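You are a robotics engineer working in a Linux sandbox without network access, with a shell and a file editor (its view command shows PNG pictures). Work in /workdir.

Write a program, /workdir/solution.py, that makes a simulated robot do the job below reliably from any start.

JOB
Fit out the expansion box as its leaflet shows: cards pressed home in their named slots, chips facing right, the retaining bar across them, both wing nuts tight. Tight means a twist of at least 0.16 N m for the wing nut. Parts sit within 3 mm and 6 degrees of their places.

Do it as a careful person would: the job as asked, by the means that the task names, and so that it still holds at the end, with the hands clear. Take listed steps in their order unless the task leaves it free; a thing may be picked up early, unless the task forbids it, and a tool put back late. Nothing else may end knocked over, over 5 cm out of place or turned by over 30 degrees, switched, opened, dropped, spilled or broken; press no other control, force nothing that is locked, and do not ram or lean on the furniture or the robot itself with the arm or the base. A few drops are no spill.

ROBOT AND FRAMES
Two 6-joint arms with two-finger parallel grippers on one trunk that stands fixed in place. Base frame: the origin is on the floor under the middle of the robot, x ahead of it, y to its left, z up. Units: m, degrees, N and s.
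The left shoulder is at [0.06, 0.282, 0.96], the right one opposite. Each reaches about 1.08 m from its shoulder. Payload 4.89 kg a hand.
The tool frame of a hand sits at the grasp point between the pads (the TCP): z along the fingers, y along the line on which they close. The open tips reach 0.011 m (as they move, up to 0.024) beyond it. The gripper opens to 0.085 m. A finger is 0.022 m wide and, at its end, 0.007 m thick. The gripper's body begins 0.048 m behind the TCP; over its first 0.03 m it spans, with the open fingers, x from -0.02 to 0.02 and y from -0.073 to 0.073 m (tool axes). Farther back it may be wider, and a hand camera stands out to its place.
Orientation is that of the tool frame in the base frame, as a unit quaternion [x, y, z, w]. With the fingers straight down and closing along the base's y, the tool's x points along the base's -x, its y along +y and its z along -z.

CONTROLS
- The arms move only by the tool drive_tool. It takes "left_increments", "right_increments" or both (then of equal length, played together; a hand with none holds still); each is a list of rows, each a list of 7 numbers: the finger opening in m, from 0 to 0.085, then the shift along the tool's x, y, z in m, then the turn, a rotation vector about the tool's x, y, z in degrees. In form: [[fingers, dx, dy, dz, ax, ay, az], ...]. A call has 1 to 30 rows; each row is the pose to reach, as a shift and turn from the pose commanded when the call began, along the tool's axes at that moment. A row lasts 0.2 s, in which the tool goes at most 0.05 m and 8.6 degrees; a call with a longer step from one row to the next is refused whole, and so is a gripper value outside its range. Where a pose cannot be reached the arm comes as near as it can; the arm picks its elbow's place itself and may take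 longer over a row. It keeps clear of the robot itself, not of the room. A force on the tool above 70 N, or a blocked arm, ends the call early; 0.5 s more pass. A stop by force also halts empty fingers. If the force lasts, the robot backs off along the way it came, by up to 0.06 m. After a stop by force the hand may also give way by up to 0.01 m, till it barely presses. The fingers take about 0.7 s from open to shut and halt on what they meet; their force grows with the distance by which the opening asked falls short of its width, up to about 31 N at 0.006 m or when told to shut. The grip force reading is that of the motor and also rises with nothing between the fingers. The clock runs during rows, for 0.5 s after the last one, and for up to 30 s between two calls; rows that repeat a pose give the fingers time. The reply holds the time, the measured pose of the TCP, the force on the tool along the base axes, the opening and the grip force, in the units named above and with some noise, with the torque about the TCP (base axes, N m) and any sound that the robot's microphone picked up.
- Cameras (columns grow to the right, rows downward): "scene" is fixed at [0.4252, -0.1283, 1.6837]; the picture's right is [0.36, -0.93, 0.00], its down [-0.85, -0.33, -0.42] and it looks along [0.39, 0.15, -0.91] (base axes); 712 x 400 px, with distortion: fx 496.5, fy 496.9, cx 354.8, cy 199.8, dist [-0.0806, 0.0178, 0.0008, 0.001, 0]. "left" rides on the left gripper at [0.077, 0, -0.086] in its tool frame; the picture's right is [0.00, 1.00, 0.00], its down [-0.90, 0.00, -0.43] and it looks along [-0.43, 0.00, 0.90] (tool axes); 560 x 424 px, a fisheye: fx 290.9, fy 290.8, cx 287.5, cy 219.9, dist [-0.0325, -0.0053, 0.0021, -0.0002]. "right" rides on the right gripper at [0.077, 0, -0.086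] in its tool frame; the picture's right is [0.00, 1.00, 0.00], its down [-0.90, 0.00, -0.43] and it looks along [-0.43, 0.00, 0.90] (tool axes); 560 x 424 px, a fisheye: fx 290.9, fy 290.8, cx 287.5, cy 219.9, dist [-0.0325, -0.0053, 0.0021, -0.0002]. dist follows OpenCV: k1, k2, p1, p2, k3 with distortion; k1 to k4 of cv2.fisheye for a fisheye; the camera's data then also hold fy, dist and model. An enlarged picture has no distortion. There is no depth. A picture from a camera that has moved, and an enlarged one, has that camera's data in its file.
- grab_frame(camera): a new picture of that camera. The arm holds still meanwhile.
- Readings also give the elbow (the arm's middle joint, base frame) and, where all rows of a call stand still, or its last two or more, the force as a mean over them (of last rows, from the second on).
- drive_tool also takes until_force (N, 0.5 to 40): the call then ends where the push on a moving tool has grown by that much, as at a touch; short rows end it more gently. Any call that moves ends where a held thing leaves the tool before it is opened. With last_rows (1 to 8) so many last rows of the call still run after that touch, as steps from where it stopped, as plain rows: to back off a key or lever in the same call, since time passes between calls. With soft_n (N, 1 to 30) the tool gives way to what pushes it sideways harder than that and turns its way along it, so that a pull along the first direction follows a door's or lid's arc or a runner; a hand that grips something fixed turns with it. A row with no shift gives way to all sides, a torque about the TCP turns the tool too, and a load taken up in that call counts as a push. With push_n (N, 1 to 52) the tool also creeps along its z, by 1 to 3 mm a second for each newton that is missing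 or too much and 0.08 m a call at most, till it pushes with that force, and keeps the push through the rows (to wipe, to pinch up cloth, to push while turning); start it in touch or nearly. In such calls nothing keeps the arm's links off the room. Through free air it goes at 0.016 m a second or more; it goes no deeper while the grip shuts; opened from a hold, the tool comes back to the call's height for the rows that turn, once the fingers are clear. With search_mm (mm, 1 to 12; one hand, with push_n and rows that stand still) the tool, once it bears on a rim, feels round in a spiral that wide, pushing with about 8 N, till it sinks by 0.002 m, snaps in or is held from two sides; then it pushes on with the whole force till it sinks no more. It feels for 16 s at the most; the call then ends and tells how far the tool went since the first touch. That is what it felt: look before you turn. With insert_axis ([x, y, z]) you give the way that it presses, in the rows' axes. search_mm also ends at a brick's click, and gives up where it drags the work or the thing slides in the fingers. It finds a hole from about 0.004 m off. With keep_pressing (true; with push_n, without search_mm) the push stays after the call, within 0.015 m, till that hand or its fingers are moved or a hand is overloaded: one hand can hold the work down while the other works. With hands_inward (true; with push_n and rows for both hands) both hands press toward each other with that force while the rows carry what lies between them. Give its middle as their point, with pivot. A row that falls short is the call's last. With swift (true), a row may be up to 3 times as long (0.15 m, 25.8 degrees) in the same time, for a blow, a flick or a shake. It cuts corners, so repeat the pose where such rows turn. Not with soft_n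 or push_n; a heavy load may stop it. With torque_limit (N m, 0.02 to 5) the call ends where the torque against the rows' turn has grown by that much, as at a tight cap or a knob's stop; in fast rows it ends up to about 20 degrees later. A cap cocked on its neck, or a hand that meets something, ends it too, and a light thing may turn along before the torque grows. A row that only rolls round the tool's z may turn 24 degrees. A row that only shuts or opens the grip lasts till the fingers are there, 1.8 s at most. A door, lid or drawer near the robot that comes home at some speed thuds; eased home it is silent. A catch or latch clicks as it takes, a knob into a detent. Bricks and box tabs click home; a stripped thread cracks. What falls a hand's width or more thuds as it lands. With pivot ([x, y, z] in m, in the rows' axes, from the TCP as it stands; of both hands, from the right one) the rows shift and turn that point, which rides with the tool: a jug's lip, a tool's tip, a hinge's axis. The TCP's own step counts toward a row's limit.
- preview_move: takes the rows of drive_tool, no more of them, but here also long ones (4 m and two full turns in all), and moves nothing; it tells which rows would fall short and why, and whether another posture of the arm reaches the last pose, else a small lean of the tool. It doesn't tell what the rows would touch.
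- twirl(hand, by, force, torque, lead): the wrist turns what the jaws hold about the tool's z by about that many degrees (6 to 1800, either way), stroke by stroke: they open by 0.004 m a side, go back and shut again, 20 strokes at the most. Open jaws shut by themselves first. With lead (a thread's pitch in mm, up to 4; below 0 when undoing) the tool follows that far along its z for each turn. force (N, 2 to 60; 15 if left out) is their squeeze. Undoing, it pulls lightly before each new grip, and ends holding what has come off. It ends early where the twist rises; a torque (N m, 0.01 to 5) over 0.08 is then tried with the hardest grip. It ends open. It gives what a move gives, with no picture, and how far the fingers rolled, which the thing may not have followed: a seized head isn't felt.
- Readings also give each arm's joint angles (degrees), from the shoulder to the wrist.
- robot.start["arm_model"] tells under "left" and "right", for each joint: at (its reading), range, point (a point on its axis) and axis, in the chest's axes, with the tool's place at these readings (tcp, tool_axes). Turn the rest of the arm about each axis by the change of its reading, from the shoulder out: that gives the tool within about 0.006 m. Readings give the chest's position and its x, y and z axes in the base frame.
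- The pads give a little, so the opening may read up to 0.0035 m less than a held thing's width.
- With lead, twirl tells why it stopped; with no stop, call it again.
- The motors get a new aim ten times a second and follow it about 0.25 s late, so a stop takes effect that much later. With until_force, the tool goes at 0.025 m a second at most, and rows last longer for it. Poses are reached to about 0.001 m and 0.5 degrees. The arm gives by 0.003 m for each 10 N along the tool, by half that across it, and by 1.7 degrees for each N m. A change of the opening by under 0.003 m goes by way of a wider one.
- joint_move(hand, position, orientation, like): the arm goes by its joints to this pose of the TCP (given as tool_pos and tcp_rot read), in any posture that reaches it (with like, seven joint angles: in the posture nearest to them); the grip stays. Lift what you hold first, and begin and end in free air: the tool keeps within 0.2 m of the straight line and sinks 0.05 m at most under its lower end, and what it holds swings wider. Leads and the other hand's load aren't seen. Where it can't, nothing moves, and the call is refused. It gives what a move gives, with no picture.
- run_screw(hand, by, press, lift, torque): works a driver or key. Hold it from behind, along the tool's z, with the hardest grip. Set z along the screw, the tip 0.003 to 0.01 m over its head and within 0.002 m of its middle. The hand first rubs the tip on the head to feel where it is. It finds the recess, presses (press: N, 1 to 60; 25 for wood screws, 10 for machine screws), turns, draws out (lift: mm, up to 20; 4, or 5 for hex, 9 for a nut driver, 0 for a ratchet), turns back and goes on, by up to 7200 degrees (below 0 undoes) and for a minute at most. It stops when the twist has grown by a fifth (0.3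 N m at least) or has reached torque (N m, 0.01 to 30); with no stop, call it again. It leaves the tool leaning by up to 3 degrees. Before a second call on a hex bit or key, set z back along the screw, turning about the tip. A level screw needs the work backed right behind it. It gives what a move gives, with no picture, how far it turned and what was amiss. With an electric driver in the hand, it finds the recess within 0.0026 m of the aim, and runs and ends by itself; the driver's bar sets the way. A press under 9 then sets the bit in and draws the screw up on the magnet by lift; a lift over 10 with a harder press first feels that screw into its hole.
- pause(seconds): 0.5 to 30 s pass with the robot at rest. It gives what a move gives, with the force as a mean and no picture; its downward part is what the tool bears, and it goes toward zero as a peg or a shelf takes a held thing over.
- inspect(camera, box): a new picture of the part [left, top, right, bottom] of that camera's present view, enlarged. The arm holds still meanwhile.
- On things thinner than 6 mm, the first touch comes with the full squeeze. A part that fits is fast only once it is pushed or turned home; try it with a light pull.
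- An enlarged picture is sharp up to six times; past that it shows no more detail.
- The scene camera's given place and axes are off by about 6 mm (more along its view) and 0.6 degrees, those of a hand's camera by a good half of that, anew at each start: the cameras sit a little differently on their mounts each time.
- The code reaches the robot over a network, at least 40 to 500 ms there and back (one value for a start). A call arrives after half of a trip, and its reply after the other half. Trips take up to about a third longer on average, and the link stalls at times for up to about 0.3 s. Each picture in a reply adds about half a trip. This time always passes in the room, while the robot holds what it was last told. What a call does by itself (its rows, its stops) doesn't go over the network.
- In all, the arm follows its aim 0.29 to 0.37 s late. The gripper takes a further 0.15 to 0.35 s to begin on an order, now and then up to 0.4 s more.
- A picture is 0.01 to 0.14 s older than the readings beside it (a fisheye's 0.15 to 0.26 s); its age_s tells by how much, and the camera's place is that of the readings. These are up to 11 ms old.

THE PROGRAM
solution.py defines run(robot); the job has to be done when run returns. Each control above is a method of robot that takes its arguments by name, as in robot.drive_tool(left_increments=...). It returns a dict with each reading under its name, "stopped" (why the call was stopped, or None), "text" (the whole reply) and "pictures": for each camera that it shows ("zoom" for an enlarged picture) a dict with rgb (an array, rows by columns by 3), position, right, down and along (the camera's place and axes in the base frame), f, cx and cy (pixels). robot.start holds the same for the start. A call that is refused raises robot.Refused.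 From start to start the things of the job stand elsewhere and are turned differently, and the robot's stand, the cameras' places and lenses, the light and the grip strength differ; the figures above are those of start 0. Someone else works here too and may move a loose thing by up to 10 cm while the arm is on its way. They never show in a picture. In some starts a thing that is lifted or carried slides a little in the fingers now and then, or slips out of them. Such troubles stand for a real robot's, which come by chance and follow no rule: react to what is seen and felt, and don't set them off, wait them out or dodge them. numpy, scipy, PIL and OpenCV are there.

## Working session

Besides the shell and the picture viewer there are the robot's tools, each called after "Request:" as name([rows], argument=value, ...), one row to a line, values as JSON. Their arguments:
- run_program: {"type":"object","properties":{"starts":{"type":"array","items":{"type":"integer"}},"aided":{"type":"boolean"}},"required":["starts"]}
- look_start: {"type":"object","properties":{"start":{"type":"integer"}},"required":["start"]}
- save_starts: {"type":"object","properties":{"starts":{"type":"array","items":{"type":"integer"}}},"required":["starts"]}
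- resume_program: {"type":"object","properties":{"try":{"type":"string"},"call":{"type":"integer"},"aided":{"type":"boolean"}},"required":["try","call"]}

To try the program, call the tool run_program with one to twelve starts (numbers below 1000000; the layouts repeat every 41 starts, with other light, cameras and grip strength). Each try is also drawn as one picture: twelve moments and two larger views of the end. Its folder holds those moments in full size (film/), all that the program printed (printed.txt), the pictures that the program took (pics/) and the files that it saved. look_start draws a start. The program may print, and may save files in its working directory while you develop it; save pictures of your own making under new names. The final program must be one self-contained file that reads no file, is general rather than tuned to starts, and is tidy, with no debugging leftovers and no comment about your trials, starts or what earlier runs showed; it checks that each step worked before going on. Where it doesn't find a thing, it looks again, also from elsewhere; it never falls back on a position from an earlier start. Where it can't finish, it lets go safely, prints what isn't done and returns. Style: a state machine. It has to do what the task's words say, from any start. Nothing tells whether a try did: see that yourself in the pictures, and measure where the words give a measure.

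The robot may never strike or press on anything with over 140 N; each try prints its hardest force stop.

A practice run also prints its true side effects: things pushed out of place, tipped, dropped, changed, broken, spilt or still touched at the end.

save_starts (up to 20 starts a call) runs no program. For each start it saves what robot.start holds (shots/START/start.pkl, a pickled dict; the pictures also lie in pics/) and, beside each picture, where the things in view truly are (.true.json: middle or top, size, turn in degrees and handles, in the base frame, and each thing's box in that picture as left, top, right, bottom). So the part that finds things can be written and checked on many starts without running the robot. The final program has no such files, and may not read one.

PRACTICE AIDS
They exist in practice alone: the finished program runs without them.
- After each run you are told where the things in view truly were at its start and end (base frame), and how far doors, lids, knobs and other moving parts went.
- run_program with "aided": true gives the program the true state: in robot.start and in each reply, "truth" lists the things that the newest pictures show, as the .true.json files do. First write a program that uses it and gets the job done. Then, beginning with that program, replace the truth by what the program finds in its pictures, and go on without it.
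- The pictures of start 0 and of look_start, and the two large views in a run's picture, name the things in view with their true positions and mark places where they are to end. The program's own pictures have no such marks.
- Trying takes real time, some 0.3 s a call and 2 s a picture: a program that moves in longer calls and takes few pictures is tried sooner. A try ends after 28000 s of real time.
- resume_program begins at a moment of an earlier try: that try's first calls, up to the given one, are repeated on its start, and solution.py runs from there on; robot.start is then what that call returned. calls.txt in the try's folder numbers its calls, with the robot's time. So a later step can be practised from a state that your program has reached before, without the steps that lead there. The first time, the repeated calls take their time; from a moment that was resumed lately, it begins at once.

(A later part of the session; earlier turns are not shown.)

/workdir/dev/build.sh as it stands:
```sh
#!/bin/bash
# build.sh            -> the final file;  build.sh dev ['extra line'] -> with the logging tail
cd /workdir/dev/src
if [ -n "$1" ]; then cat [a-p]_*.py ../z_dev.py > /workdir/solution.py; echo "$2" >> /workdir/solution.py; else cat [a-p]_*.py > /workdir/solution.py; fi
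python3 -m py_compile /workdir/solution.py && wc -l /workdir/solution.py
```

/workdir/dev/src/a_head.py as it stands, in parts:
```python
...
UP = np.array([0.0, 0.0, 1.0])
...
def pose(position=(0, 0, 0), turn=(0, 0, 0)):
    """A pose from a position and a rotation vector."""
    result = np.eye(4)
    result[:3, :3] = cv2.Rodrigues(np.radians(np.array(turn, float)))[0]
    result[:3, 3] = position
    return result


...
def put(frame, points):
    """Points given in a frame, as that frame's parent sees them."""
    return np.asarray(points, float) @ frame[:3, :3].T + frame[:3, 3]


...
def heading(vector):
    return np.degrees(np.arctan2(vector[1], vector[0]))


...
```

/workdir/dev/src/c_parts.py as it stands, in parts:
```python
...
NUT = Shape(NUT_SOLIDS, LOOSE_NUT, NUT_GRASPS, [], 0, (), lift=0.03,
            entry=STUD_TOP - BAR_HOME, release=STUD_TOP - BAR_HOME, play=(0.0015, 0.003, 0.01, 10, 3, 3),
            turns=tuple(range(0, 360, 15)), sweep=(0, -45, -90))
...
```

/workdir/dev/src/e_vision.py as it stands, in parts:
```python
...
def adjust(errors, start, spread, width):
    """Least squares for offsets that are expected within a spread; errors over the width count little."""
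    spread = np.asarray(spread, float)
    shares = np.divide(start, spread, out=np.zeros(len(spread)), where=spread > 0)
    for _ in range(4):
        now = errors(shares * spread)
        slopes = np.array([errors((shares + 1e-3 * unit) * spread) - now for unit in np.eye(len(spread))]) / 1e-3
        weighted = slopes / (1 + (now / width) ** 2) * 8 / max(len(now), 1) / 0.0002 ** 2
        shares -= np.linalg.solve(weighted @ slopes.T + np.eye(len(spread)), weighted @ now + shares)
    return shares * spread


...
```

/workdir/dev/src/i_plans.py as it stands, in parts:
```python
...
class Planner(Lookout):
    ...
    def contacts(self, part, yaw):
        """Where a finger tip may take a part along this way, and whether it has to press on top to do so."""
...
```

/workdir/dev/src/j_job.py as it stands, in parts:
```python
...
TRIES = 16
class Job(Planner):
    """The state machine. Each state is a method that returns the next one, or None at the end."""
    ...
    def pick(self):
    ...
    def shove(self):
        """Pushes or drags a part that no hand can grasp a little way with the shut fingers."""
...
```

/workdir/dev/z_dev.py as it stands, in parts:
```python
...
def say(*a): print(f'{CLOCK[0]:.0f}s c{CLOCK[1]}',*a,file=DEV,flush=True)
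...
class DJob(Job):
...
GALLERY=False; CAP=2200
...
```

Request:
run_program(starts=[40,1026,1027,1028,1029,1030,1031,1032,1033,1034,1035,1036], aided=false)

```text
start 40: the program ran to its end; ended at 1205 s after 699 calls; force stops 0; side effects: none; picture: runs/047_start40/film.png
truly, at the start (base frame, m): expansion box middle [0.779, -0.034, 0.8], turned -102.0 degrees; retaining bar middle [0.819, 0.199, 0.759], turned 20.0 degrees; memory card middle [0.742, -0.333, 0.788], turned -93.0 degrees; video card middle [0.749, -0.223, 0.788], turned 87.0 degrees; sound card middle [0.74, -0.369, 0.788], turned -93.0 degrees; disk card middle [0.747, -0.261, 0.788], turned -93.0 degrees; printer card middle [0.745, -0.295, 0.788], turned 87.0 degrees; wing nut middle [0.756, 0.293, 0.748], turned 16.0 degrees; wing nut middle [0.992, 0.225, 0.748], turned -148.0 degrees; card holder middle [0.745, -0.296, 0.752], turned -93.0 degrees; bar rest middle [0.819, 0.199, 0.747], turned -70.0 degrees
truly, at the end (base frame, m): expansion box middle [0.779, -0.034, 0.8], turned -102.0 degrees; retaining bar middle [0.787, -0.036, 0.849], turned -103.0 degrees; memory card middle [0.803, 0.035, 0.801], turned -102.0 degrees; video card middle [0.795, 0.0, 0.801], turned -103.0 degrees; sound card middle [0.788, -0.036, 0.801], turned -102.0 degrees; disk card middle [0.78, -0.071, 0.801], turned -102.0 degrees; printer card middle [0.772, -0.106, 0.801], turned -102.0 degrees; wing nut middle [0.765, -0.137, 0.861], turned 50.0 degrees; wing nut middle [0.81, 0.066, 0.861], turned -143.0 degrees; folded club t-shirt middle [0.532, 0.588, 0.771], turned -89.0 degrees; folded club t-shirt middle [0.535, 0.592, 0.75], turned -91.0 degrees
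the memory card is in place
the video card is in place
the sound card is in place
the disk card is in place
the printer card is in place
the retaining bar is in place
the right wing nut is tight at 0.25 N m
the right wing nut is in place
the left wing nut is not where it was
the left wing nut is tight at 0.27 N m
the left wing nut is in place
the expansion box is fitted out

start 1026: the program ran to its end; ended at 1041 s after 646 calls; force stops 0; side effects: none; picture: runs/047_start1026/film.png
truly, at the start (base frame, m): expansion box middle [0.841, -0.022, 0.8], turned -85.0 degrees; retaining bar middle [0.84, 0.173, 0.759], turned -11.0 degrees; memory card middle [0.797, -0.327, 0.788], turned -93.0 degrees; video card middle [0.804, -0.217, 0.788], turned 87.0 degrees; sound card middle [0.795, -0.363, 0.788], turned -93.0 degrees; disk card middle [0.801, -0.255, 0.788], turned -93.0 degrees; printer card middle [0.799, -0.289, 0.788], turned 87.0 degrees; wing nut middle [0.765, 0.299, 0.748], turned 0.0 degrees; wing nut middle [0.962, 0.296, 0.748], turned -12.0 degrees; card holder middle [0.799, -0.29, 0.752], turned -93.0 degrees; microswitch middle [0.633, -0.689, 0.745], turned 70.0 degrees
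truly, at the end (base frame, m): expansion box middle [0.84, -0.022, 0.8], turned -85.0 degrees; retaining bar middle [0.849, -0.02, 0.849], turned -84.0 degrees; memory card middle [0.842, 0.051, 0.801], turned -85.0 degrees; video card middle [0.845, 0.015, 0.801], turned -84.0 degrees; sound card middle [0.848, -0.021, 0.801], turned -84.0 degrees; disk card middle [0.852, -0.057, 0.801], turned -85.0 degrees; printer card middle [0.855, -0.093, 0.801], turned -85.0 degrees; wing nut middle [0.858, -0.125, 0.861], turned -124.0 degrees; wing nut middle [0.839, 0.082, 0.861], turned -49.0 degrees; folded club t-shirt middle [0.582, 0.588, 0.771], turned -89.0 degrees; folded club t-shirt middle [0.585, 0.592, 0.75], turned -91.0 degrees
the memory card is in place
the video card is in place
the sound card is in place
the disk card is in place
the printer card is in place
the retaining bar is in place
the right wing nut is tight at 0.25 N m
the right wing nut is in place
the left wing nut is tight at 0.26 N m
the left wing nut is in place
the expansion box is fitted out

start 1027: the program ran to its end; ended at 1149 s after 648 calls; force stops 0; side effects: none; picture: runs/047_start1027/film.png
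truly, at the start (base frame, m): expansion box middle [0.767, 0.001, 0.8], turned -85.0 degrees; retaining bar middle [0.719, 0.187, 0.759], turned 17.0 degrees; memory card middle [0.783, -0.309, 0.788], turned -100.0 degrees; video card middle [0.803, -0.201, 0.788], turned 80.0 degrees; sound card middle [0.777, -0.345, 0.788], turned -100.0 degrees; disk card middle [0.796, -0.238, 0.788], turned -100.0 degrees; printer card middle [0.79, -0.271, 0.788], turned 80.0 degrees; wing nut middle [0.776, 0.292, 0.748], turned 145.0 degrees; wing nut middle [0.82, 0.418, 0.748], turned 149.0 degrees; card holder middle [0.79, -0.273, 0.752], turned -100.0 degrees; bar rest middle [0.719, 0.187, 0.747], turned -73.0 degrees; microswitch middle [0.533, -0.639, 0.745], turned 70.0 degrees; stick shaft middle [0.699, -0.705, 0.788], turned -90.0 degrees; expansion box leaflet middle [0.931, 0.0, 0.889], turned -90.0 degrees; gate plate middle [0.659, -0.705, 0.761], turned -90.0 degrees; parts rest middle [0.677, -0.705, 0.749], turned -90.0 degrees
truly, at the end (base frame, m): expansion box middle [0.767, 0.001, 0.8], turned -85.0 degrees; retaining bar middle [0.776, 0.002, 0.849], turned 95.0 degrees; memory card middle [0.769, 0.074, 0.801], turned -85.0 degrees; video card middle [0.772, 0.038, 0.801], turned -85.0 degrees; sound card middle [0.776, 0.002, 0.801], turned -85.0 degrees; disk card middle [0.779, -0.034, 0.801], turned -85.0 degrees; printer card middle [0.783, -0.07, 0.801], turned -85.0 degrees; wing nut middle [0.766, 0.105, 0.861], turned 41.0 degrees; wing nut middle [0.785, -0.102, 0.861], turned 50.0 degrees; folded club t-shirt middle [0.482, 0.638, 0.771], turned -89.0 degrees; folded club t-shirt middle [0.485, 0.642, 0.75], turned -91.0 degrees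; microswitch middle [0.533, -0.639, 0.745], turned 70.0 degrees
the memory card is in place
the video card is in place
the sound card is in place
the disk card is in place
the printer card is in place
the retaining bar is in place
the right wing nut is tight at 0.27 N m
the right wing nut is in place
the left wing nut is tight at 0.25 N m
the left wing nut is in place
the expansion box is fitted out

start 1028: the program ran to its end; ended at 992 s after 666 calls; force stops 0; side effects: none; picture: runs/047_start1028/film.png
truly, at the start (base frame, m): expansion box middle [0.799, -0.015, 0.8], turned -97.0 degrees; retaining bar middle [0.776, 0.179, 0.759], turned 4.0 degrees; memory card middle [0.801, -0.34, 0.788], turned -86.0 degrees; video card middle [0.793, -0.23, 0.788], turned 94.0 degrees; sound card middle [0.803, -0.376, 0.788], turned -86.0 degrees; disk card middle [0.795, -0.268, 0.788], turned -86.0 degrees; printer card middle [0.798, -0.302, 0.788], turned 94.0 degrees; wing nut middle [0.782, 0.342, 0.748], turned 32.0 degrees; wing nut middle [0.979, 0.222, 0.748], turned 35.0 degrees; bar rest middle [0.776, 0.179, 0.747], turned -86.0 degrees; card holder middle [0.798, -0.303, 0.752], turned -86.0 degrees
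truly, at the end (base frame, m): expansion box middle [0.799, -0.015, 0.8], turned -97.0 degrees; retaining bar middle [0.807, -0.015, 0.849], turned -97.0 degrees; memory card middle [0.816, 0.056, 0.801], turned -97.0 degrees; video card middle [0.812, 0.02, 0.801], turned -97.0 degrees; sound card middle [0.807, -0.016, 0.801], turned -97.0 degrees; disk card middle [0.803, -0.052, 0.801], turned -97.0 degrees; printer card middle [0.798, -0.087, 0.801], turned -97.0 degrees; wing nut middle [0.795, -0.119, 0.861], turned 59.0 degrees; wing nut middle [0.82, 0.087, 0.861], turned 41.0 degrees; folded club t-shirt middle [0.532, 0.588, 0.771], turned -89.0 degrees; folded club t-shirt middle [0.535, 0.592, 0.75], turned -91.0 degrees
the memory card is in place
the video card is in place
the sound card is in place
the disk card is in place
the printer card is in place
the retaining bar is in place
the right wing nut is tight at 0.24 N m
the right wing nut is in place
the left wing nut is tight at 0.29 N m
the left wing nut is in place
the expansion box is fitted out

start 1029: the program ran to its end; ended at 1079 s after 635 calls; force stops 0; side effects: none; picture: runs/047_start1029/film.png
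truly, at the start (base frame, m): expansion box middle [0.734, 0.006, 0.8], turned -100.0 degrees; retaining bar middle [0.751, 0.205, 0.759], turned -2.0 degrees; memory card middle [0.733, -0.295, 0.788], turned -92.0 degrees; video card middle [0.737, -0.185, 0.788], turned 88.0 degrees; sound card middle [0.731, -0.331, 0.788], turned -92.0 degrees; disk card middle [0.735, -0.223, 0.788], turned -92.0 degrees; printer card middle [0.734, -0.257, 0.788], turned 88.0 degrees; wing nut middle [0.668, 0.376, 0.748], turned -56.0 degrees; wing nut middle [0.821, 0.28, 0.748], turned -69.0 degrees; card holder middle [0.734, -0.258, 0.752], turned -92.0 degrees; bar rest middle [0.751, 0.205, 0.747], turned -92.0 degrees; stick shaft middle [0.699, -0.705, 0.788], turned -90.0 degrees; microswitch middle [0.533, -0.639, 0.745], turned 70.0 degrees; gate plate middle [0.659, -0.705, 0.761], turned -90.0 degrees; parts rest middle [0.677, -0.705, 0.749], turned -90.0 degrees; microswitch middle [0.585, -0.701, 0.745], turned 10.0 degrees
truly, at the end (base frame, m): expansion box middle [0.733, 0.006, 0.8], turned -100.0 degrees; retaining bar middle [0.743, 0.005, 0.849], turned -100.0 degrees; memory card middle [0.755, 0.076, 0.801], turned -100.0 degrees; video card middle [0.748, 0.04, 0.801], turned -100.0 degrees; sound card middle [0.742, 0.005, 0.801], turned -100.0 degrees; disk card middle [0.735, -0.031, 0.801], turned -100.0 degrees; printer card middle [0.729, -0.066, 0.801], turned -100.0 degrees; wing nut middle [0.76, 0.107, 0.861], turned -140.0 degrees; wing nut middle [0.723, -0.097, 0.861], turned -158.0 degrees; folded club t-shirt middle [0.482, 0.638, 0.771], turned -89.0 degrees; folded club t-shirt middle [0.485, 0.642, 0.75], turned -91.0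 degrees; microswitch middle [0.533, -0.639, 0.745], turned 70.0 degrees
the memory card is in place
the video card is in place
the sound card is in place
the disk card is in place
the printer card is in place
the retaining bar is in place
the right wing nut is tight at 0.25 N m
the right wing nut is in place
the left wing nut is tight at 0.25 N m
the left wing nut is in place
the expansion box is fitted out

start 1030: the program ran to its end; ended at 1053 s after 657 calls; force stops 0; side effects: none; picture: runs/047_start1030/film.png
truly, at the start (base frame, m): expansion box middle [0.712, 0.066, 0.8], turned -87.0 degrees; retaining bar middle [0.764, 0.288, 0.759], turned -5.0 degrees; memory card middle [0.8, -0.25, 0.788], turned -77.0 degrees; video card middle [0.775, -0.142, 0.788], turned 103.0 degrees; sound card middle [0.807, -0.285, 0.788], turned -77.0 degrees; disk card middle [0.784, -0.18, 0.788], turned -77.0 degrees; printer card middle [0.791, -0.212, 0.788], turned 103.0 degrees; wing nut middle [0.788, 0.44, 0.748], turned 0.0 degrees; wing nut middle [0.699, 0.42, 0.748], turned 35.0 degrees; card holder middle [0.791, -0.214, 0.752], turned -77.0 degrees; bar rest middle [0.764, 0.288, 0.747], turned -95.0 degrees; expansion box leaflet middle [0.94, 0.04, 0.889], turned -89.0 degrees
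truly, at the end (base frame, m): expansion box middle [0.712, 0.066, 0.8], turned -87.0 degrees; retaining bar middle [0.721, 0.067, 0.849], turned -87.0 degrees; memory card middle [0.717, 0.138, 0.801], turned -87.0 degrees; video card middle [0.719, 0.102, 0.801], turned -87.0 degrees; sound card middle [0.72, 0.066, 0.801], turned -87.0 degrees; disk card middle [0.722, 0.03, 0.801], turned -87.0 degrees; printer card middle [0.724, -0.006, 0.801], turned -87.0 degrees; wing nut middle [0.715, 0.17, 0.861], turned -129.0 degrees; wing nut middle [0.726, -0.037, 0.861], turned 20.0 degrees; folded club t-shirt middle [0.482, 0.688, 0.771], turned -89.0 degrees; folded club t-shirt middle [0.485, 0.692, 0.75], turned -91.0 degrees; microswitch middle [0.533, -0.59, 0.745], turned 70.0 degrees; microswitch middle [0.524, -0.659, 0.745], turned -165.0 degrees
the memory card is in place
the video card is in place
the sound card is in place
the disk card is in place
the printer card is in place
the retaining bar is in place
the right wing nut is tight at 0.26 N m
the right wing nut is in place
the left wing nut is tight at 0.26 N m
the left wing nut is in place
the expansion box is fitted out

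start 1031: the program ran to its end; ended at 995 s after 663 calls; force stops 0; side effects: none; picture: runs/047_start1031/film.png
truly, at the start (base frame, m): expansion box middle [0.51, -0.491, 0.8], turned -139.0 degrees; retaining bar middle [0.723, -0.364, 0.759], turned -49.0 degrees; memory card middle [0.263, -0.713, 0.788], turned -140.0 degrees; video card middle [0.347, -0.642, 0.788], turned 40.0 degrees; sound card middle [0.235, -0.736, 0.788], turned -140.0 degrees; disk card middle [0.318, -0.666, 0.788], turned -140.0 degrees; printer card middle [0.292, -0.688, 0.788], turned 40.0 degrees; wing nut middle [0.643, -0.226, 0.748], turned -46.0 degrees; wing nut middle [0.728, -0.201, 0.748], turned -110.0 degrees; stick shaft middle [-0.04, -0.957, 0.788], turned -135.0 degrees; card holder middle [0.291, -0.689, 0.752], turned -140.0 degrees; gate plate middle [-0.068, -0.929, 0.761], turned -135.0 degrees; parts rest middle [-0.055, -0.942, 0.749], turned -135.0 degrees
truly, at the end (base frame, m): expansion box middle [0.509, -0.49, 0.8], turned -140.0 degrees; retaining bar middle [0.515, -0.496, 0.849], turned -139.0 degrees; memory card middle [0.57, -0.45, 0.801], turned -140.0 degrees; video card middle [0.542, -0.473, 0.801], turned -140.0 degrees; sound card middle [0.515, -0.496, 0.801], turned -140.0 degrees; disk card middle [0.487, -0.52, 0.801], turned -140.0 degrees; printer card middle [0.46, -0.544, 0.801], turned -140.0 degrees; wing nut middle [0.594, -0.429, 0.861], turned 29.0 degrees; wing nut middle [0.435, -0.564, 0.861], turned 178.0 degrees; card holder middle [0.291, -0.689, 0.752], turned -140.0 degrees; gate plate middle [-0.068, -0.929, 0.761], turned -135.0 degrees
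the memory card is in place
the video card is in place
the sound card is in place
the disk card is in place
the printer card is in place
the retaining bar is in place
the right wing nut is tight at 0.26 N m
the right wing nut is in place
the left wing nut was not gripped
the left wing nut is tight at 0.25 N m
the left wing nut is in place
the expansion box is fitted out

start 1032: the program ran to its end; ended at 1132 s after 651 calls; force stops 0; side effects: none; picture: runs/047_start1032/film.png
truly, at the start (base frame, m): expansion box middle [0.738, 0.062, 0.8], turned 96.0 degrees; retaining bar middle [0.821, 0.283, 0.759], turned -1.0 degrees; memory card middle [0.716, -0.234, 0.788], turned -97.0 degrees; video card middle [0.729, -0.124, 0.788], turned 83.0 degrees; sound card middle [0.712, -0.27, 0.788], turned -97.0 degrees; disk card middle [0.725, -0.162, 0.788], turned -97.0 degrees; printer card middle [0.721, -0.196, 0.788], turned 83.0 degrees; wing nut middle [0.682, 0.333, 0.748], turned 1.0 degrees; wing nut middle [0.733, 0.38, 0.748], turned -31.0 degrees; card holder middle [0.721, -0.197, 0.752], turned -97.0 degrees; bar rest middle [0.821, 0.283, 0.747], turned -91.0 degrees; expansion box leaflet middle [0.903, 0.013, 0.889], turned -93.0 degrees
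truly, at the end (base frame, m): expansion box middle [0.738, 0.062, 0.8], turned 96.0 degrees; retaining bar middle [0.73, 0.061, 0.849], turned -84.0 degrees; memory card middle [0.737, -0.01, 0.801], turned 96.0 degrees; video card middle [0.733, 0.025, 0.801], turned 95.0 degrees; sound card middle [0.729, 0.061, 0.801], turned 96.0 degrees; disk card middle [0.726, 0.097, 0.801], turned 96.0 degrees; printer card middle [0.722, 0.133, 0.801], turned 96.0 degrees; wing nut middle [0.74, -0.042, 0.861], turned -154.0 degrees; wing nut middle [0.719, 0.165, 0.861], turned -122.0 degrees; microswitch middle [0.533, -0.59, 0.745], turned 70.0 degrees; folded club t-shirt middle [0.482, 0.688, 0.771], turned -89.0 degrees; microswitch middle [0.524, -0.659, 0.745], turned -165.0 degrees
the memory card is in place
the video card is in place
the sound card is in place
the disk card is in place
the printer card is in place
the retaining bar is in place
the left wing nut is tight at 0.25 N m
the left wing nut is in place
the right wing nut is tight at 0.26 N m
the right wing nut is in place
the expansion box is fitted out

start 1033: the program ran to its end; ended at 1315 s after 659 calls; force stops 0; side effects: none; picture: runs/047_start1033/film.png
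truly, at the start (base frame, m): expansion box middle [0.748, -0.057, 0.8], turned -77.0 degrees; retaining bar middle [0.733, 0.121, 0.759], turned 4.0 degrees; memory card middle [0.717, -0.369, 0.788], turned -84.0 degrees; video card middle [0.707, -0.259, 0.788], turned 96.0 degrees; sound card middle [0.721, -0.405, 0.788], turned -84.0 degrees; disk card middle [0.71, -0.297, 0.788], turned -84.0 degrees; printer card middle [0.714, -0.331, 0.788], turned 96.0 degrees; wing nut middle [0.727, 0.289, 0.748], turned 142.0 degrees; wing nut middle [0.864, 0.361, 0.748], turned -99.0 degrees; bar rest middle [0.733, 0.121, 0.747], turned -86.0 degrees; card holder middle [0.714, -0.332, 0.752], turned -84.0 degrees; expansion box leaflet middle [0.917, -0.064, 0.889], turned -89.0 degrees; microswitch middle [0.533, -0.69, 0.745], turned 70.0 degrees
truly, at the end (base frame, m): expansion box middle [0.748, -0.057, 0.8], turned -77.0 degrees; retaining bar middle [0.757, -0.055, 0.849], turned 103.0 degrees; memory card middle [0.74, 0.015, 0.801], turned -77.0 degrees; video card middle [0.748, -0.02, 0.801], turned -77.0 degrees; sound card middle [0.756, -0.055, 0.801], turned -77.0 degrees; disk card middle [0.764, -0.091, 0.801], turned -77.0 degrees; printer card middle [0.772, -0.126, 0.801], turned -77.0 degrees; wing nut middle [0.733, 0.046, 0.861], turned 28.0 degrees; wing nut middle [0.779, -0.157, 0.861], turned -120.0 degrees; folded club t-shirt middle [0.482, 0.588, 0.771], turned -89.0 degrees; folded club t-shirt middle [0.485, 0.592, 0.75], turned -91.0 degrees; card holder middle [0.714, -0.332, 0.752], turned -84.0 degrees
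the memory card is in place
the video card is in place
the sound card is in place
the disk card is in place
the printer card is in place
the retaining bar is in place
the right wing nut is tight at 0.25 N m
the right wing nut is in place
the left wing nut is tight at 0.26 N m
the left wing nut is in place
the expansion box is fitted out

start 1034: the program ran to its end; ended at 1140 s after 686 calls; force stops 0; side effects: none; picture: runs/047_start1034/film.png
truly, at the start (base frame, m): expansion box middle [0.763, -0.102, 0.8], turned -82.0 degrees; retaining bar middle [0.826, 0.115, 0.759], turned -4.0 degrees; memory card middle [0.823, -0.433, 0.788], turned -88.0 degrees; video card middle [0.818, -0.322, 0.788], turned 92.0 degrees; sound card middle [0.825, -0.469, 0.788], turned -88.0 degrees; disk card middle [0.82, -0.361, 0.788], turned -88.0 degrees; printer card middle [0.822, -0.394, 0.788], turned 92.0 degrees; wing nut middle [0.867, 0.186, 0.748], turned -161.0 degrees; wing nut middle [0.942, 0.244, 0.748], turned -115.0 degrees; card holder middle [0.822, -0.395, 0.752], turned -88.0 degrees; bar rest middle [0.826, 0.115, 0.747], turned -94.0 degrees; microswitch middle [0.583, -0.74, 0.745], turned 70.0 degrees; stick shaft middle [0.749, -0.805, 0.788], turned -90.0 degrees; gate plate middle [0.709, -0.805, 0.761], turned -90.0 degrees
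truly, at the end (base frame, m): expansion box middle [0.763, -0.102, 0.8], turned -82.0 degrees; retaining bar middle [0.771, -0.101, 0.849], turned -82.0 degrees; memory card middle [0.761, -0.03, 0.801], turned -82.0 degrees; video card middle [0.766, -0.066, 0.801], turned -82.0 degrees; sound card middle [0.771, -0.101, 0.801], turned -81.0 degrees; disk card middle [0.777, -0.137, 0.801], turned -82.0 degrees; printer card middle [0.782, -0.173, 0.801], turned -82.0 degrees; wing nut middle [0.756, 0.002, 0.861], turned -124.0 degrees; wing nut middle [0.787, -0.204, 0.861], turned -124.0 degrees; folded club t-shirt middle [0.532, 0.538, 0.771], turned -89.0 degrees; folded club t-shirt middle [0.535, 0.542, 0.75], turned -91.0 degrees; microswitch middle [0.583, -0.74, 0.745], turned 70.0 degrees
the memory card is in place
the video card is in place
the sound card is in place
the disk card is in place
the printer card is in place
the retaining bar is in place
the right wing nut is tight at 0.26 N m
the right wing nut is in place
the left wing nut was not gripped
the left wing nut is tight at 0.28 N m
the left wing nut is in place
the expansion box is fitted out

start 1035: the program ran to its end; ended at 1076 s after 654 calls; force stops 0; side effects: none; picture: runs/047_start1035/film.png
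truly, at the start (base frame, m): expansion box middle [0.826, 0.021, 0.8], turned 105.0 degrees; retaining bar middle [0.884, 0.228, 0.759], turned -1.0 degrees; memory card middle [0.898, -0.338, 0.788], turned -77.0 degrees; video card middle [0.874, -0.231, 0.788], turned 103.0 degrees; sound card middle [0.906, -0.373, 0.788], turned -77.0 degrees; disk card middle [0.882, -0.268, 0.788], turned -77.0 degrees; printer card middle [0.89, -0.301, 0.788], turned 103.0 degrees; wing nut middle [0.736, 0.302, 0.748], turned 90.0 degrees; wing nut middle [0.97, 0.328, 0.748], turned -79.0 degrees; microswitch middle [0.633, -0.639, 0.745], turned 70.0 degrees; card holder middle [0.89, -0.302, 0.752], turned -77.0 degrees; bar rest middle [0.884, 0.228, 0.747], turned -91.0 degrees; microswitch middle [0.624, -0.708, 0.745], turned -165.0 degrees
truly, at the end (base frame, m): expansion box middle [0.826, 0.021, 0.8], turned 105.0 degrees; retaining bar middle [0.818, 0.019, 0.849], turned -75.0 degrees; memory card middle [0.836, -0.05, 0.801], turned 105.0 degrees; video card middle [0.827, -0.016, 0.801], turned 105.0 degrees; sound card middle [0.817, 0.019, 0.801], turned 105.0 degrees; disk card middle [0.808, 0.054, 0.801], turned 105.0 degrees; printer card middle [0.799, 0.089, 0.801], turned 104.0 degrees; wing nut middle [0.844, -0.081, 0.861], turned 67.0 degrees; wing nut middle [0.791, 0.12, 0.861], turned -115.0 degrees; folded club t-shirt middle [0.582, 0.638, 0.771], turned -89.0 degrees; folded club t-shirt middle [0.585, 0.642, 0.75], turned -91.0 degrees
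the memory card is in place
the video card is in place
the sound card is in place
the disk card is in place
the printer card is in place
the retaining bar is in place
the left wing nut is tight at 0.24 N m
the left wing nut is in place
the right wing nut is tight at 0.25 N m
the right wing nut is in place
the expansion box is fitted out

start 1036: the program ran to its end; ended at 1041 s after 672 calls; force stops 0; side effects: none; picture: runs/047_start1036/film.png
truly, at the start (base frame, m): expansion box middle [0.789, 0.1, 0.8], turned -65.0 degrees; retaining bar middle [0.812, 0.352, 0.759], turned -10.0 degrees; memory card middle [0.792, -0.234, 0.788], turned -84.0 degrees; video card middle [0.781, -0.124, 0.788], turned 96.0 degrees; sound card middle [0.796, -0.27, 0.788], turned -84.0 degrees; disk card middle [0.785, -0.162, 0.788], turned -84.0 degrees; printer card middle [0.788, -0.196, 0.788], turned 96.0 degrees; wing nut middle [0.743, 0.432, 0.748], turned -69.0 degrees; wing nut middle [0.983, 0.366, 0.748], turned 23.0 degrees; card holder middle [0.789, -0.197, 0.752], turned -84.0 degrees; microswitch middle [0.583, -0.54, 0.745], turned 70.0 degrees; bar rest middle [0.812, 0.352, 0.747], turned -100.0 degrees
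truly, at the end (base frame, m): expansion box middle [0.789, 0.1, 0.8], turned -65.0 degrees; retaining bar middle [0.796, 0.104, 0.849], turned -65.0 degrees; memory card middle [0.766, 0.169, 0.801], turned -65.0 degrees; video card middle [0.781, 0.136, 0.801], turned -65.0 degrees; sound card middle [0.796, 0.103, 0.801], turned -65.0 degrees; disk card middle [0.811, 0.071, 0.801], turned -65.0 degrees; printer card middle [0.827, 0.038, 0.801], turned -65.0 degrees; wing nut middle [0.84, 0.009, 0.861], turned -123.0 degrees; wing nut middle [0.752, 0.198, 0.861], turned 61.0 degrees; microswitch middle [0.583, -0.54, 0.745], turned 70.0 degrees; microswitch middle [0.574, -0.609, 0.745], turned -165.0 degrees; microswitch middle [0.635, -0.601, 0.745], turned 10.0 degrees
the memory card is in place
the video card is in place
the sound card is in place
the disk card is in place
the printer card is in place
the retaining bar is in place
the right wing nut is tight at 0.29 N m
the right wing nut is in place
the left wing nut is tight at 0.25 N m
the left wing nut is in place
the expansion box is fitted out
```

View /workdir/runs/047_start40/film.png

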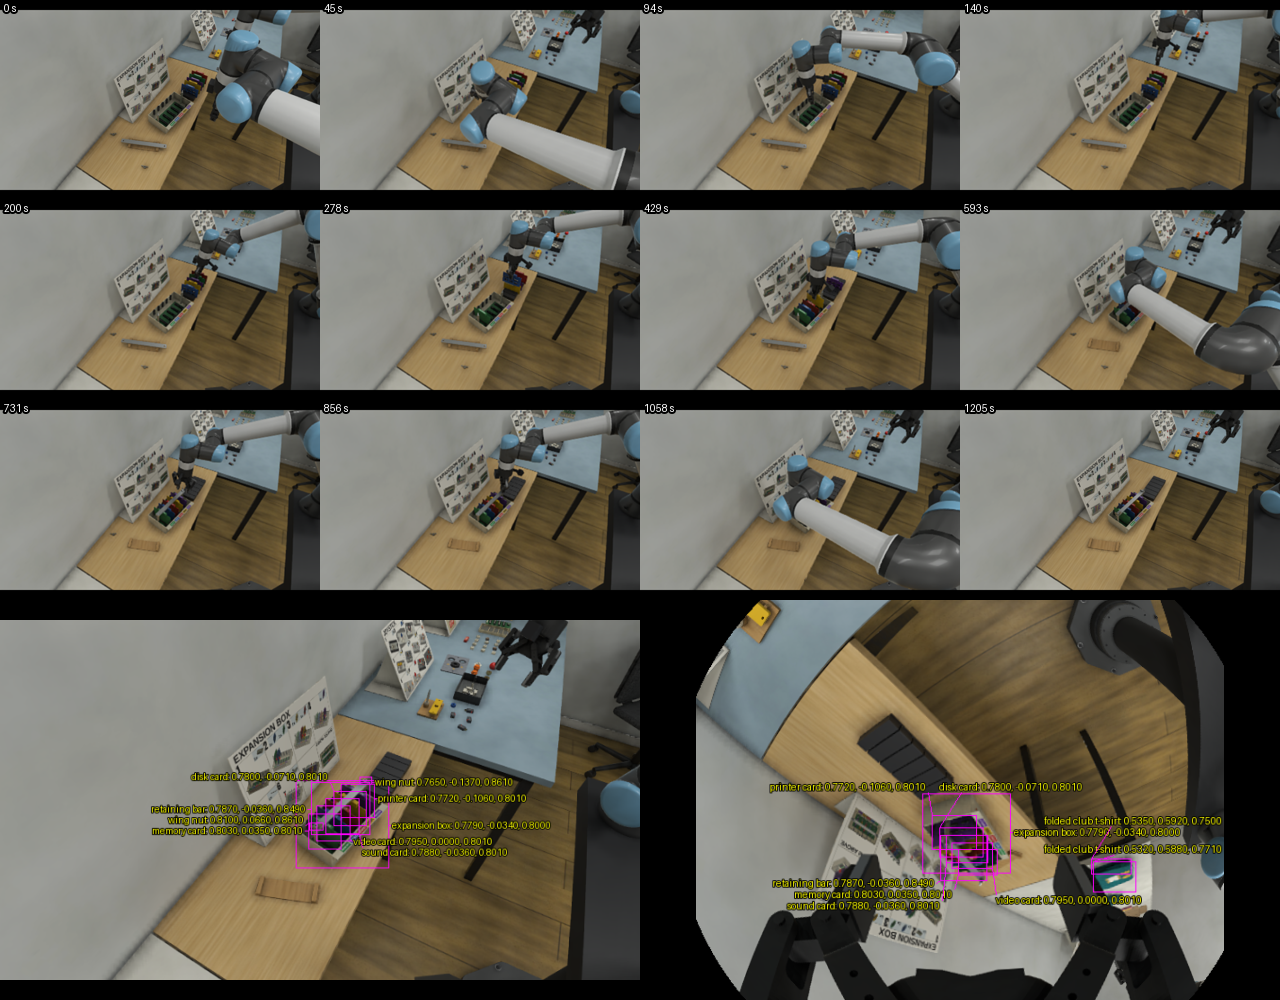

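```bash
cd /workdir/runs/047_start40; ls; ls film | head -20; ls pics | wc -l; ls pics | tail -5; tail -5 calls.txt; cp /workdir/solution.py /workdir/dev/old/solution_047.py
```

```text
calls.txt
film
film.png
pics
printed.txt
solution.py
00_0s.png
01_45s.png
02_94s.png
03_140s.png
04_200s.png
05_278s.png
06_429s.png
07_593s.png
08_731s.png
09_856s.png
10_1058s.png
11_1205s.png
226
629_zoom.png
646_zoom.json
646_zoom.png
647_zoom.json
647_zoom.png
695 1195.8 s pause
696 1197.1 s pause
697 1198.8 s drive_tool
698 1200.3 s drive_tool
699 1204.7 s drive_tool
```

View /workdir/runs/047_start40/pics/646_zoom.png

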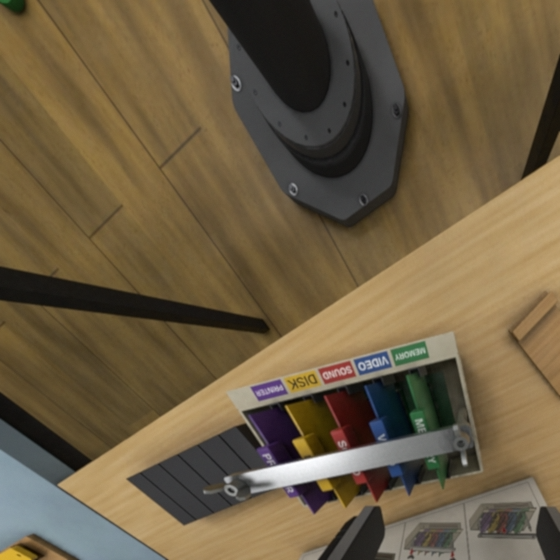

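```bash
cd /workdir/dev; cat > x_drag.py <<'EOF'
NOTURN=True; GALLERY=True; TRIES=12; NDROP=1; RATE=1/12; CAP=1100; DROP=lambda p: p.shape is not NUT
SKIP=['left wing nut','right wing nut','disk card','printer card','retaining bar']
def _pick(self):
    p=self.part
    if not p.shoved and put(p.pose,p.shape.skin)[:,2].max()<self.table+0.018:
        return self.shove
    return Job.pick(self)
_pick.__name__='pick'; DJob.pick=_pick
def _contacts(self,part,yaw):
    return [c for c in Job.contacts(self,part,yaw) if c[1] or part.shoved or put(part.pose,part.shape.skin)[:,2].max()>=self.table+0.018]
DJob.contacts=_contacts
def _shove(self):
    p=self.part; before=put(p.pose,p.shape.middle); yaw=heading(p.pose[:3,1])
    old=self.doubt
    def d(reason):
        say('SHOVED',reason,'from',before*1000,f'{yaw:.0f}','expected',put(p.pose,p.shape.middle)*1000,f'{heading(p.pose[:3,1]):.0f}')
        if not p.shoved: p.shoved.append(UP)
        return old(reason)
    self.doubt=d
    try: return Job.shove(self)
    finally: del self.doubt
_shove.__name__='shove'; DJob.shove=_shove
_s=DJob.search
def _search(self,part):
    r=_s(self,part)
    if r is not None and part.shoved: say('NOW AT',put(r,part.shape.middle)*1000,f'{heading(r[:3,1]):.0f}')
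    return r
DJob.search=_search
EOF
./build.sh dev "$(cat x_drag.py)"
```

```text
2534 /workdir/solution.py
```

Request:
run_program(starts=[205,206,207,208,209,210], aided=true)

```text
start 205: the program ran to its end; ended at 1068 s after 609 calls; force stops 0; side effects: none; picture: runs/048_start205/film.png
truly, at the start (base frame, m): expansion box middle [0.739, 0.086, 0.8], turned -97.0 degrees; retaining bar middle [0.744, 0.257, 0.759], turned 5.0 degrees; memory card middle [0.787, -0.206, 0.788], turned -70.0 degrees; video card middle [0.75, -0.103, 0.788], turned 110.0 degrees; sound card middle [0.799, -0.24, 0.788], turned -70.0 degrees; disk card middle [0.763, -0.139, 0.788], turned -70.0 degrees; printer card middle [0.774, -0.17, 0.788], turned 110.0 degrees; wing nut middle [0.706, 0.346, 0.748], turned -75.0 degrees; wing nut middle [0.763, 0.357, 0.748], turned 61.0 degrees; bar rest middle [0.744, 0.257, 0.747], turned -85.0 degrees; card holder middle [0.775, -0.171, 0.752], turned -70.0 degrees
truly, at the end (base frame, m): expansion box middle [0.739, 0.086, 0.8], turned -97.0 degrees; retaining bar middle [0.744, 0.257, 0.759], turned 5.0 degrees; memory card middle [0.756, 0.156, 0.801], turned -97.0 degrees; video card middle [0.752, 0.121, 0.801], turned -97.0 degrees; sound card middle [0.747, 0.085, 0.801], turned -97.0 degrees; disk card middle [0.743, 0.049, 0.801], turned -97.0 degrees; printer card middle [0.739, 0.013, 0.801], turned -97.0 degrees; wing nut middle [0.706, 0.346, 0.748], turned -75.0 degrees; wing nut middle [0.763, 0.357, 0.748], turned 61.0 degrees; folded club t-shirt middle [0.482, 0.688, 0.771], turned -89.0 degrees; folded club t-shirt middle [0.485, 0.692, 0.75], turned -91.0 degrees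; microswitch middle [0.533, -0.59, 0.745], turned 70.0 degrees; microswitch middle [0.524, -0.659, 0.745], turned -165.0 degrees
5 troubles; left: [] [1068.4, 609] 150 views 1071s real

start 206: the program ran to its end; ended at 1113 s after 582 calls; force stops 0; side effects: xb printer is still touched; xb sound was dropped, not set down; xb disk was dropped, not set down; xb video was dropped, not set down; picture: runs/048_start206/film.png
truly, at the start (base frame, m): expansion box middle [0.841, -0.022, 0.8], turned -85.0 degrees; retaining bar middle [0.84, 0.173, 0.759], turned -11.0 degrees; memory card middle [0.797, -0.327, 0.788], turned -93.0 degrees; video card middle [0.804, -0.217, 0.788], turned 87.0 degrees; sound card middle [0.795, -0.363, 0.788], turned -93.0 degrees; disk card middle [0.801, -0.255, 0.788], turned -93.0 degrees; printer card middle [0.799, -0.289, 0.788], turned 87.0 degrees; wing nut middle [0.765, 0.299, 0.748], turned 0.0 degrees; wing nut middle [0.962, 0.296, 0.748], turned -12.0 degrees; card holder middle [0.799, -0.29, 0.752], turned -93.0 degrees; bar rest middle [0.84, 0.173, 0.747], turned -101.0 degrees
truly, at the end (base frame, m): expansion box middle [0.841, -0.022, 0.8], turned -84.0 degrees; retaining bar middle [0.84, 0.173, 0.759], turned -11.0 degrees; memory card middle [0.842, 0.051, 0.801], turned -84.0 degrees; video card middle [0.846, 0.015, 0.801], turned -85.0 degrees; sound card middle [0.849, -0.021, 0.801], turned -85.0 degrees; disk card middle [0.853, -0.057, 0.802], turned -84.0 degrees; printer card middle [0.85, -0.021, 0.963], turned 179.0 degrees; wing nut middle [0.765, 0.299, 0.748], turned 0.0 degrees; wing nut middle [0.962, 0.296, 0.748], turned -12.0 degrees; expansion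 box leaflet middle [1.03, -0.089, 0.889], turned -89.0 degrees; bar rest middle [0.84, 0.173, 0.747], turned -101.0 degrees; card holder middle [0.799, -0.29, 0.752], turned -93.0 degrees; folded club t-shirt middle [0.582, 0.588, 0.771], turned -89.0 degrees; folded club t-shirt middle [0.585, 0.592, 0.75], turned -91.0 degrees
6 troubles; left: ['printer card'] [1113.1, 582] 147 views 1064s real

start 207: the program ran to its end; ended at 773 s after 421 calls; force stops 0; side effects: none; picture: runs/048_start207/film.png
truly, at the start (base frame, m): expansion box middle [0.767, 0.0, 0.8], turned -85.0 degrees; retaining bar middle [0.719, 0.186, 0.759], turned 17.0 degrees; memory card middle [0.783, -0.309, 0.788], turned -100.0 degrees; video card middle [0.802, -0.201, 0.788], turned 80.0 degrees; sound card middle [0.777, -0.345, 0.788], turned -100.0 degrees; disk card middle [0.796, -0.239, 0.788], turned -100.0 degrees; printer card middle [0.79, -0.272, 0.788], turned 80.0 degrees; wing nut middle [0.776, 0.292, 0.748], turned 145.0 degrees; wing nut middle [0.82, 0.418, 0.748], turned 149.0 degrees; bar rest middle [0.719, 0.186, 0.747], turned -73.0 degrees; expansion box leaflet middle [0.931, 0.0, 0.889], turned -90.0 degrees; card holder middle [0.79, -0.273, 0.752], turned -100.0 degrees
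truly, at the end (base frame, m): expansion box middle [0.767, 0.0, 0.8], turned -85.0 degrees; retaining bar middle [0.719, 0.186, 0.759], turned 17.0 degrees; memory card middle [0.769, 0.073, 0.801], turned -85.0 degrees; video card middle [0.772, 0.036, 0.801], turned -85.0 degrees; sound card middle [0.775, 0.001, 0.801], turned -85.0 degrees; disk card middle [0.779, -0.035, 0.801], turned -85.0 degrees; printer card middle [0.964, -0.207, 0.786], turned -172.0 degrees; wing nut middle [0.776, 0.292, 0.748], turned 145.0 degrees; wing nut middle [0.82, 0.418, 0.748], turned 149.0 degrees; card holder middle [0.79, -0.273, 0.752], turned -100.0 degrees; expansion box leaflet middle [0.931, 0.0, 0.889], turned -90.0 degrees; folded club t-shirt middle [0.482, 0.638, 0.771], turned -89.0 degrees; folded club t-shirt middle [0.485, 0.642, 0.75], turned -91.0 degrees; stick shaft middle [0.699, -0.705, 0.788], turned -90.0 degrees
5 troubles; left: ['printer card'] [772.3, 421] 109 views 749s real

start 208: the program ran to its end; ended at 1083 s after 606 calls; force stops 0; side effects: xb printer on the floor; picture: runs/048_start208/film.png
truly, at the start (base frame, m): expansion box middle [0.799, -0.014, 0.8], turned -97.0 degrees; retaining bar middle [0.776, 0.179, 0.759], turned 4.0 degrees; memory card middle [0.801, -0.34, 0.788], turned -86.0 degrees; video card middle [0.793, -0.23, 0.788], turned 94.0 degrees; sound card middle [0.803, -0.376, 0.788], turned -86.0 degrees; disk card middle [0.796, -0.268, 0.788], turned -86.0 degrees; printer card middle [0.798, -0.301, 0.788], turned 94.0 degrees; wing nut middle [0.781, 0.342, 0.748], turned 32.0 degrees; wing nut middle [0.979, 0.222, 0.748], turned 35.0 degrees; microswitch middle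 [0.583, -0.689, 0.745], turned 70.0 degrees; card holder middle [0.798, -0.303, 0.752], turned -86.0 degrees; stick shaft middle [0.749, -0.755, 0.788], turned -90.0 degrees; gate plate middle [0.709, -0.755, 0.761], turned -90.0 degrees; microswitch middle [0.636, -0.751, 0.745], turned 10.0 degrees; microswitch middle [0.574, -0.758, 0.745], turned -165.0 degrees; parts rest middle [0.727, -0.755, 0.749], turned -90.0 degrees
truly, at the end (base frame, m): expansion box middle [0.799, -0.014, 0.8], turned -97.0 degrees; retaining bar middle [0.776, 0.179, 0.759], turned 4.0 degrees; memory card middle [0.816, 0.056, 0.801], turned -97.0 degrees; video card middle [0.812, 0.021, 0.801], turned -97.0 degrees; sound card middle [0.808, -0.015, 0.801], turned -97.0 degrees; disk card middle [0.804, -0.051, 0.801], turned -97.0 degrees; printer card middle [0.399, -0.395, 0.004], turned -107.0 degrees; wing nut middle [0.781, 0.342, 0.748], turned 32.0 degrees; wing nut middle [0.979, 0.222, 0.748], turned 35.0 degrees; folded club t-shirt middle [0.532, 0.588, 0.771], turned -89.0 degrees; folded club t-shirt middle [0.535, 0.592, 0.75], turned -91.0 degrees
5 troubles; left: [] [1083.2, 606] 165 views 1041s real

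start 209: the program ran to its end; ended at 1270 s after 717 calls; force stops 0; side effects: xb printer on the floor; picture: runs/048_start209/film.png
truly, at the start (base frame, m): expansion box middle [0.734, 0.006, 0.8], turned -100.0 degrees; retaining bar middle [0.752, 0.205, 0.759], turned -3.0 degrees; memory card middle [0.732, -0.295, 0.788], turned -92.0 degrees; video card middle [0.736, -0.185, 0.788], turned 88.0 degrees; sound card middle [0.731, -0.331, 0.788], turned -92.0 degrees; disk card middle [0.735, -0.223, 0.788], turned -92.0 degrees; printer card middle [0.734, -0.257, 0.788], turned 88.0 degrees; wing nut middle [0.668, 0.376, 0.748], turned -56.0 degrees; wing nut middle [0.821, 0.28, 0.748], turned -69.0 degrees; card holder middle [0.734, -0.258, 0.752], turned -92.0 degrees; bar rest middle [0.752, 0.205, 0.747], turned -93.0 degrees; microswitch middle [0.533, -0.64, 0.745], turned 70.0 degrees
truly, at the end (base frame, m): expansion box middle [0.734, 0.006, 0.8], turned -100.0 degrees; retaining bar middle [0.752, 0.205, 0.759], turned -3.0 degrees; memory card middle [0.755, 0.075, 0.802], turned -100.0 degrees; video card middle [0.748, 0.04, 0.802], turned -100.0 degrees; sound card middle [0.742, 0.005, 0.801], turned -100.0 degrees; disk card middle [0.735, -0.031, 0.801], turned -100.0 degrees; printer card middle [0.271, -0.214, 0.005], turned -57.0 degrees; wing nut middle [0.668, 0.376, 0.748], turned -56.0 degrees; wing nut middle [0.821, 0.28, 0.748], turned -69.0 degrees; bar rest middle [0.752, 0.205, 0.747], turned -93.0 degrees; microswitch middle [0.533, -0.64, 0.745], turned 70.0 degrees
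10 troubles; left: ['printer card'] [1270.1, 717] 205 views 1267s real

start 210: the program ran to its end; ended at 1102 s after 598 calls; force stops 0; side effects: xb printer is still touched; picture: runs/048_start210/film.png
truly, at the start (base frame, m): expansion box middle [0.712, 0.066, 0.8], turned -87.0 degrees; retaining bar middle [0.764, 0.288, 0.759], turned -5.0 degrees; memory card middle [0.8, -0.25, 0.788], turned -77.0 degrees; video card middle [0.775, -0.142, 0.788], turned 103.0 degrees; sound card middle [0.807, -0.285, 0.788], turned -77.0 degrees; disk card middle [0.784, -0.18, 0.788], turned -77.0 degrees; printer card middle [0.791, -0.212, 0.788], turned 103.0 degrees; wing nut middle [0.788, 0.44, 0.748], turned 0.0 degrees; wing nut middle [0.699, 0.42, 0.748], turned 35.0 degrees; microswitch middle [0.524, -0.659, 0.745], turned -165.0 degrees; microswitch middle [0.533, -0.59, 0.745], turned 70.0 degrees; microswitch middle [0.585, -0.651, 0.745], turned 10.0 degrees; gate plate middle [0.659, -0.655, 0.761], turned -90.0 degrees; stick shaft middle [0.699, -0.655, 0.788], turned -90.0 degrees; joystick case middle [0.562, -0.87, 0.765], turned -90.0 degrees; parts rest middle [0.677, -0.655, 0.749], turned -90.0 degrees
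truly, at the end (base frame, m): expansion box middle [0.712, 0.066, 0.8], turned -87.0 degrees; retaining bar middle [0.764, 0.288, 0.759], turned -5.0 degrees; memory card middle [0.716, 0.138, 0.801], turned -87.0 degrees; video card middle [0.718, 0.102, 0.801], turned -87.0 degrees; sound card middle [0.72, 0.066, 0.801], turned -87.0 degrees; disk card middle [0.722, 0.031, 0.801], turned -87.0 degrees; printer card middle [0.725, -0.006, 0.846], turned -87.0 degrees; wing nut middle [0.788, 0.44, 0.748], turned 0.0 degrees; wing nut middle [0.699, 0.42, 0.748], turned 35.0 degrees; expansion box leaflet middle [0.94, 0.04, 0.889], turned -89.0 degrees; card holder middle [0.792, -0.214, 0.752], turned -77.0 degrees; bar rest middle [0.764, 0.288, 0.747], turned -95.0 degrees; microswitch middle [0.533, -0.59, 0.745], turned 70.0 degrees; microswitch middle [0.524, -0.659, 0.745], turned -165.0 degrees; microswitch middle [0.585, -0.651, 0.745], turned 10.0 degrees
5 troubles; left: ['printer card'] [1102.2, 598] 142 views 1027s real
```

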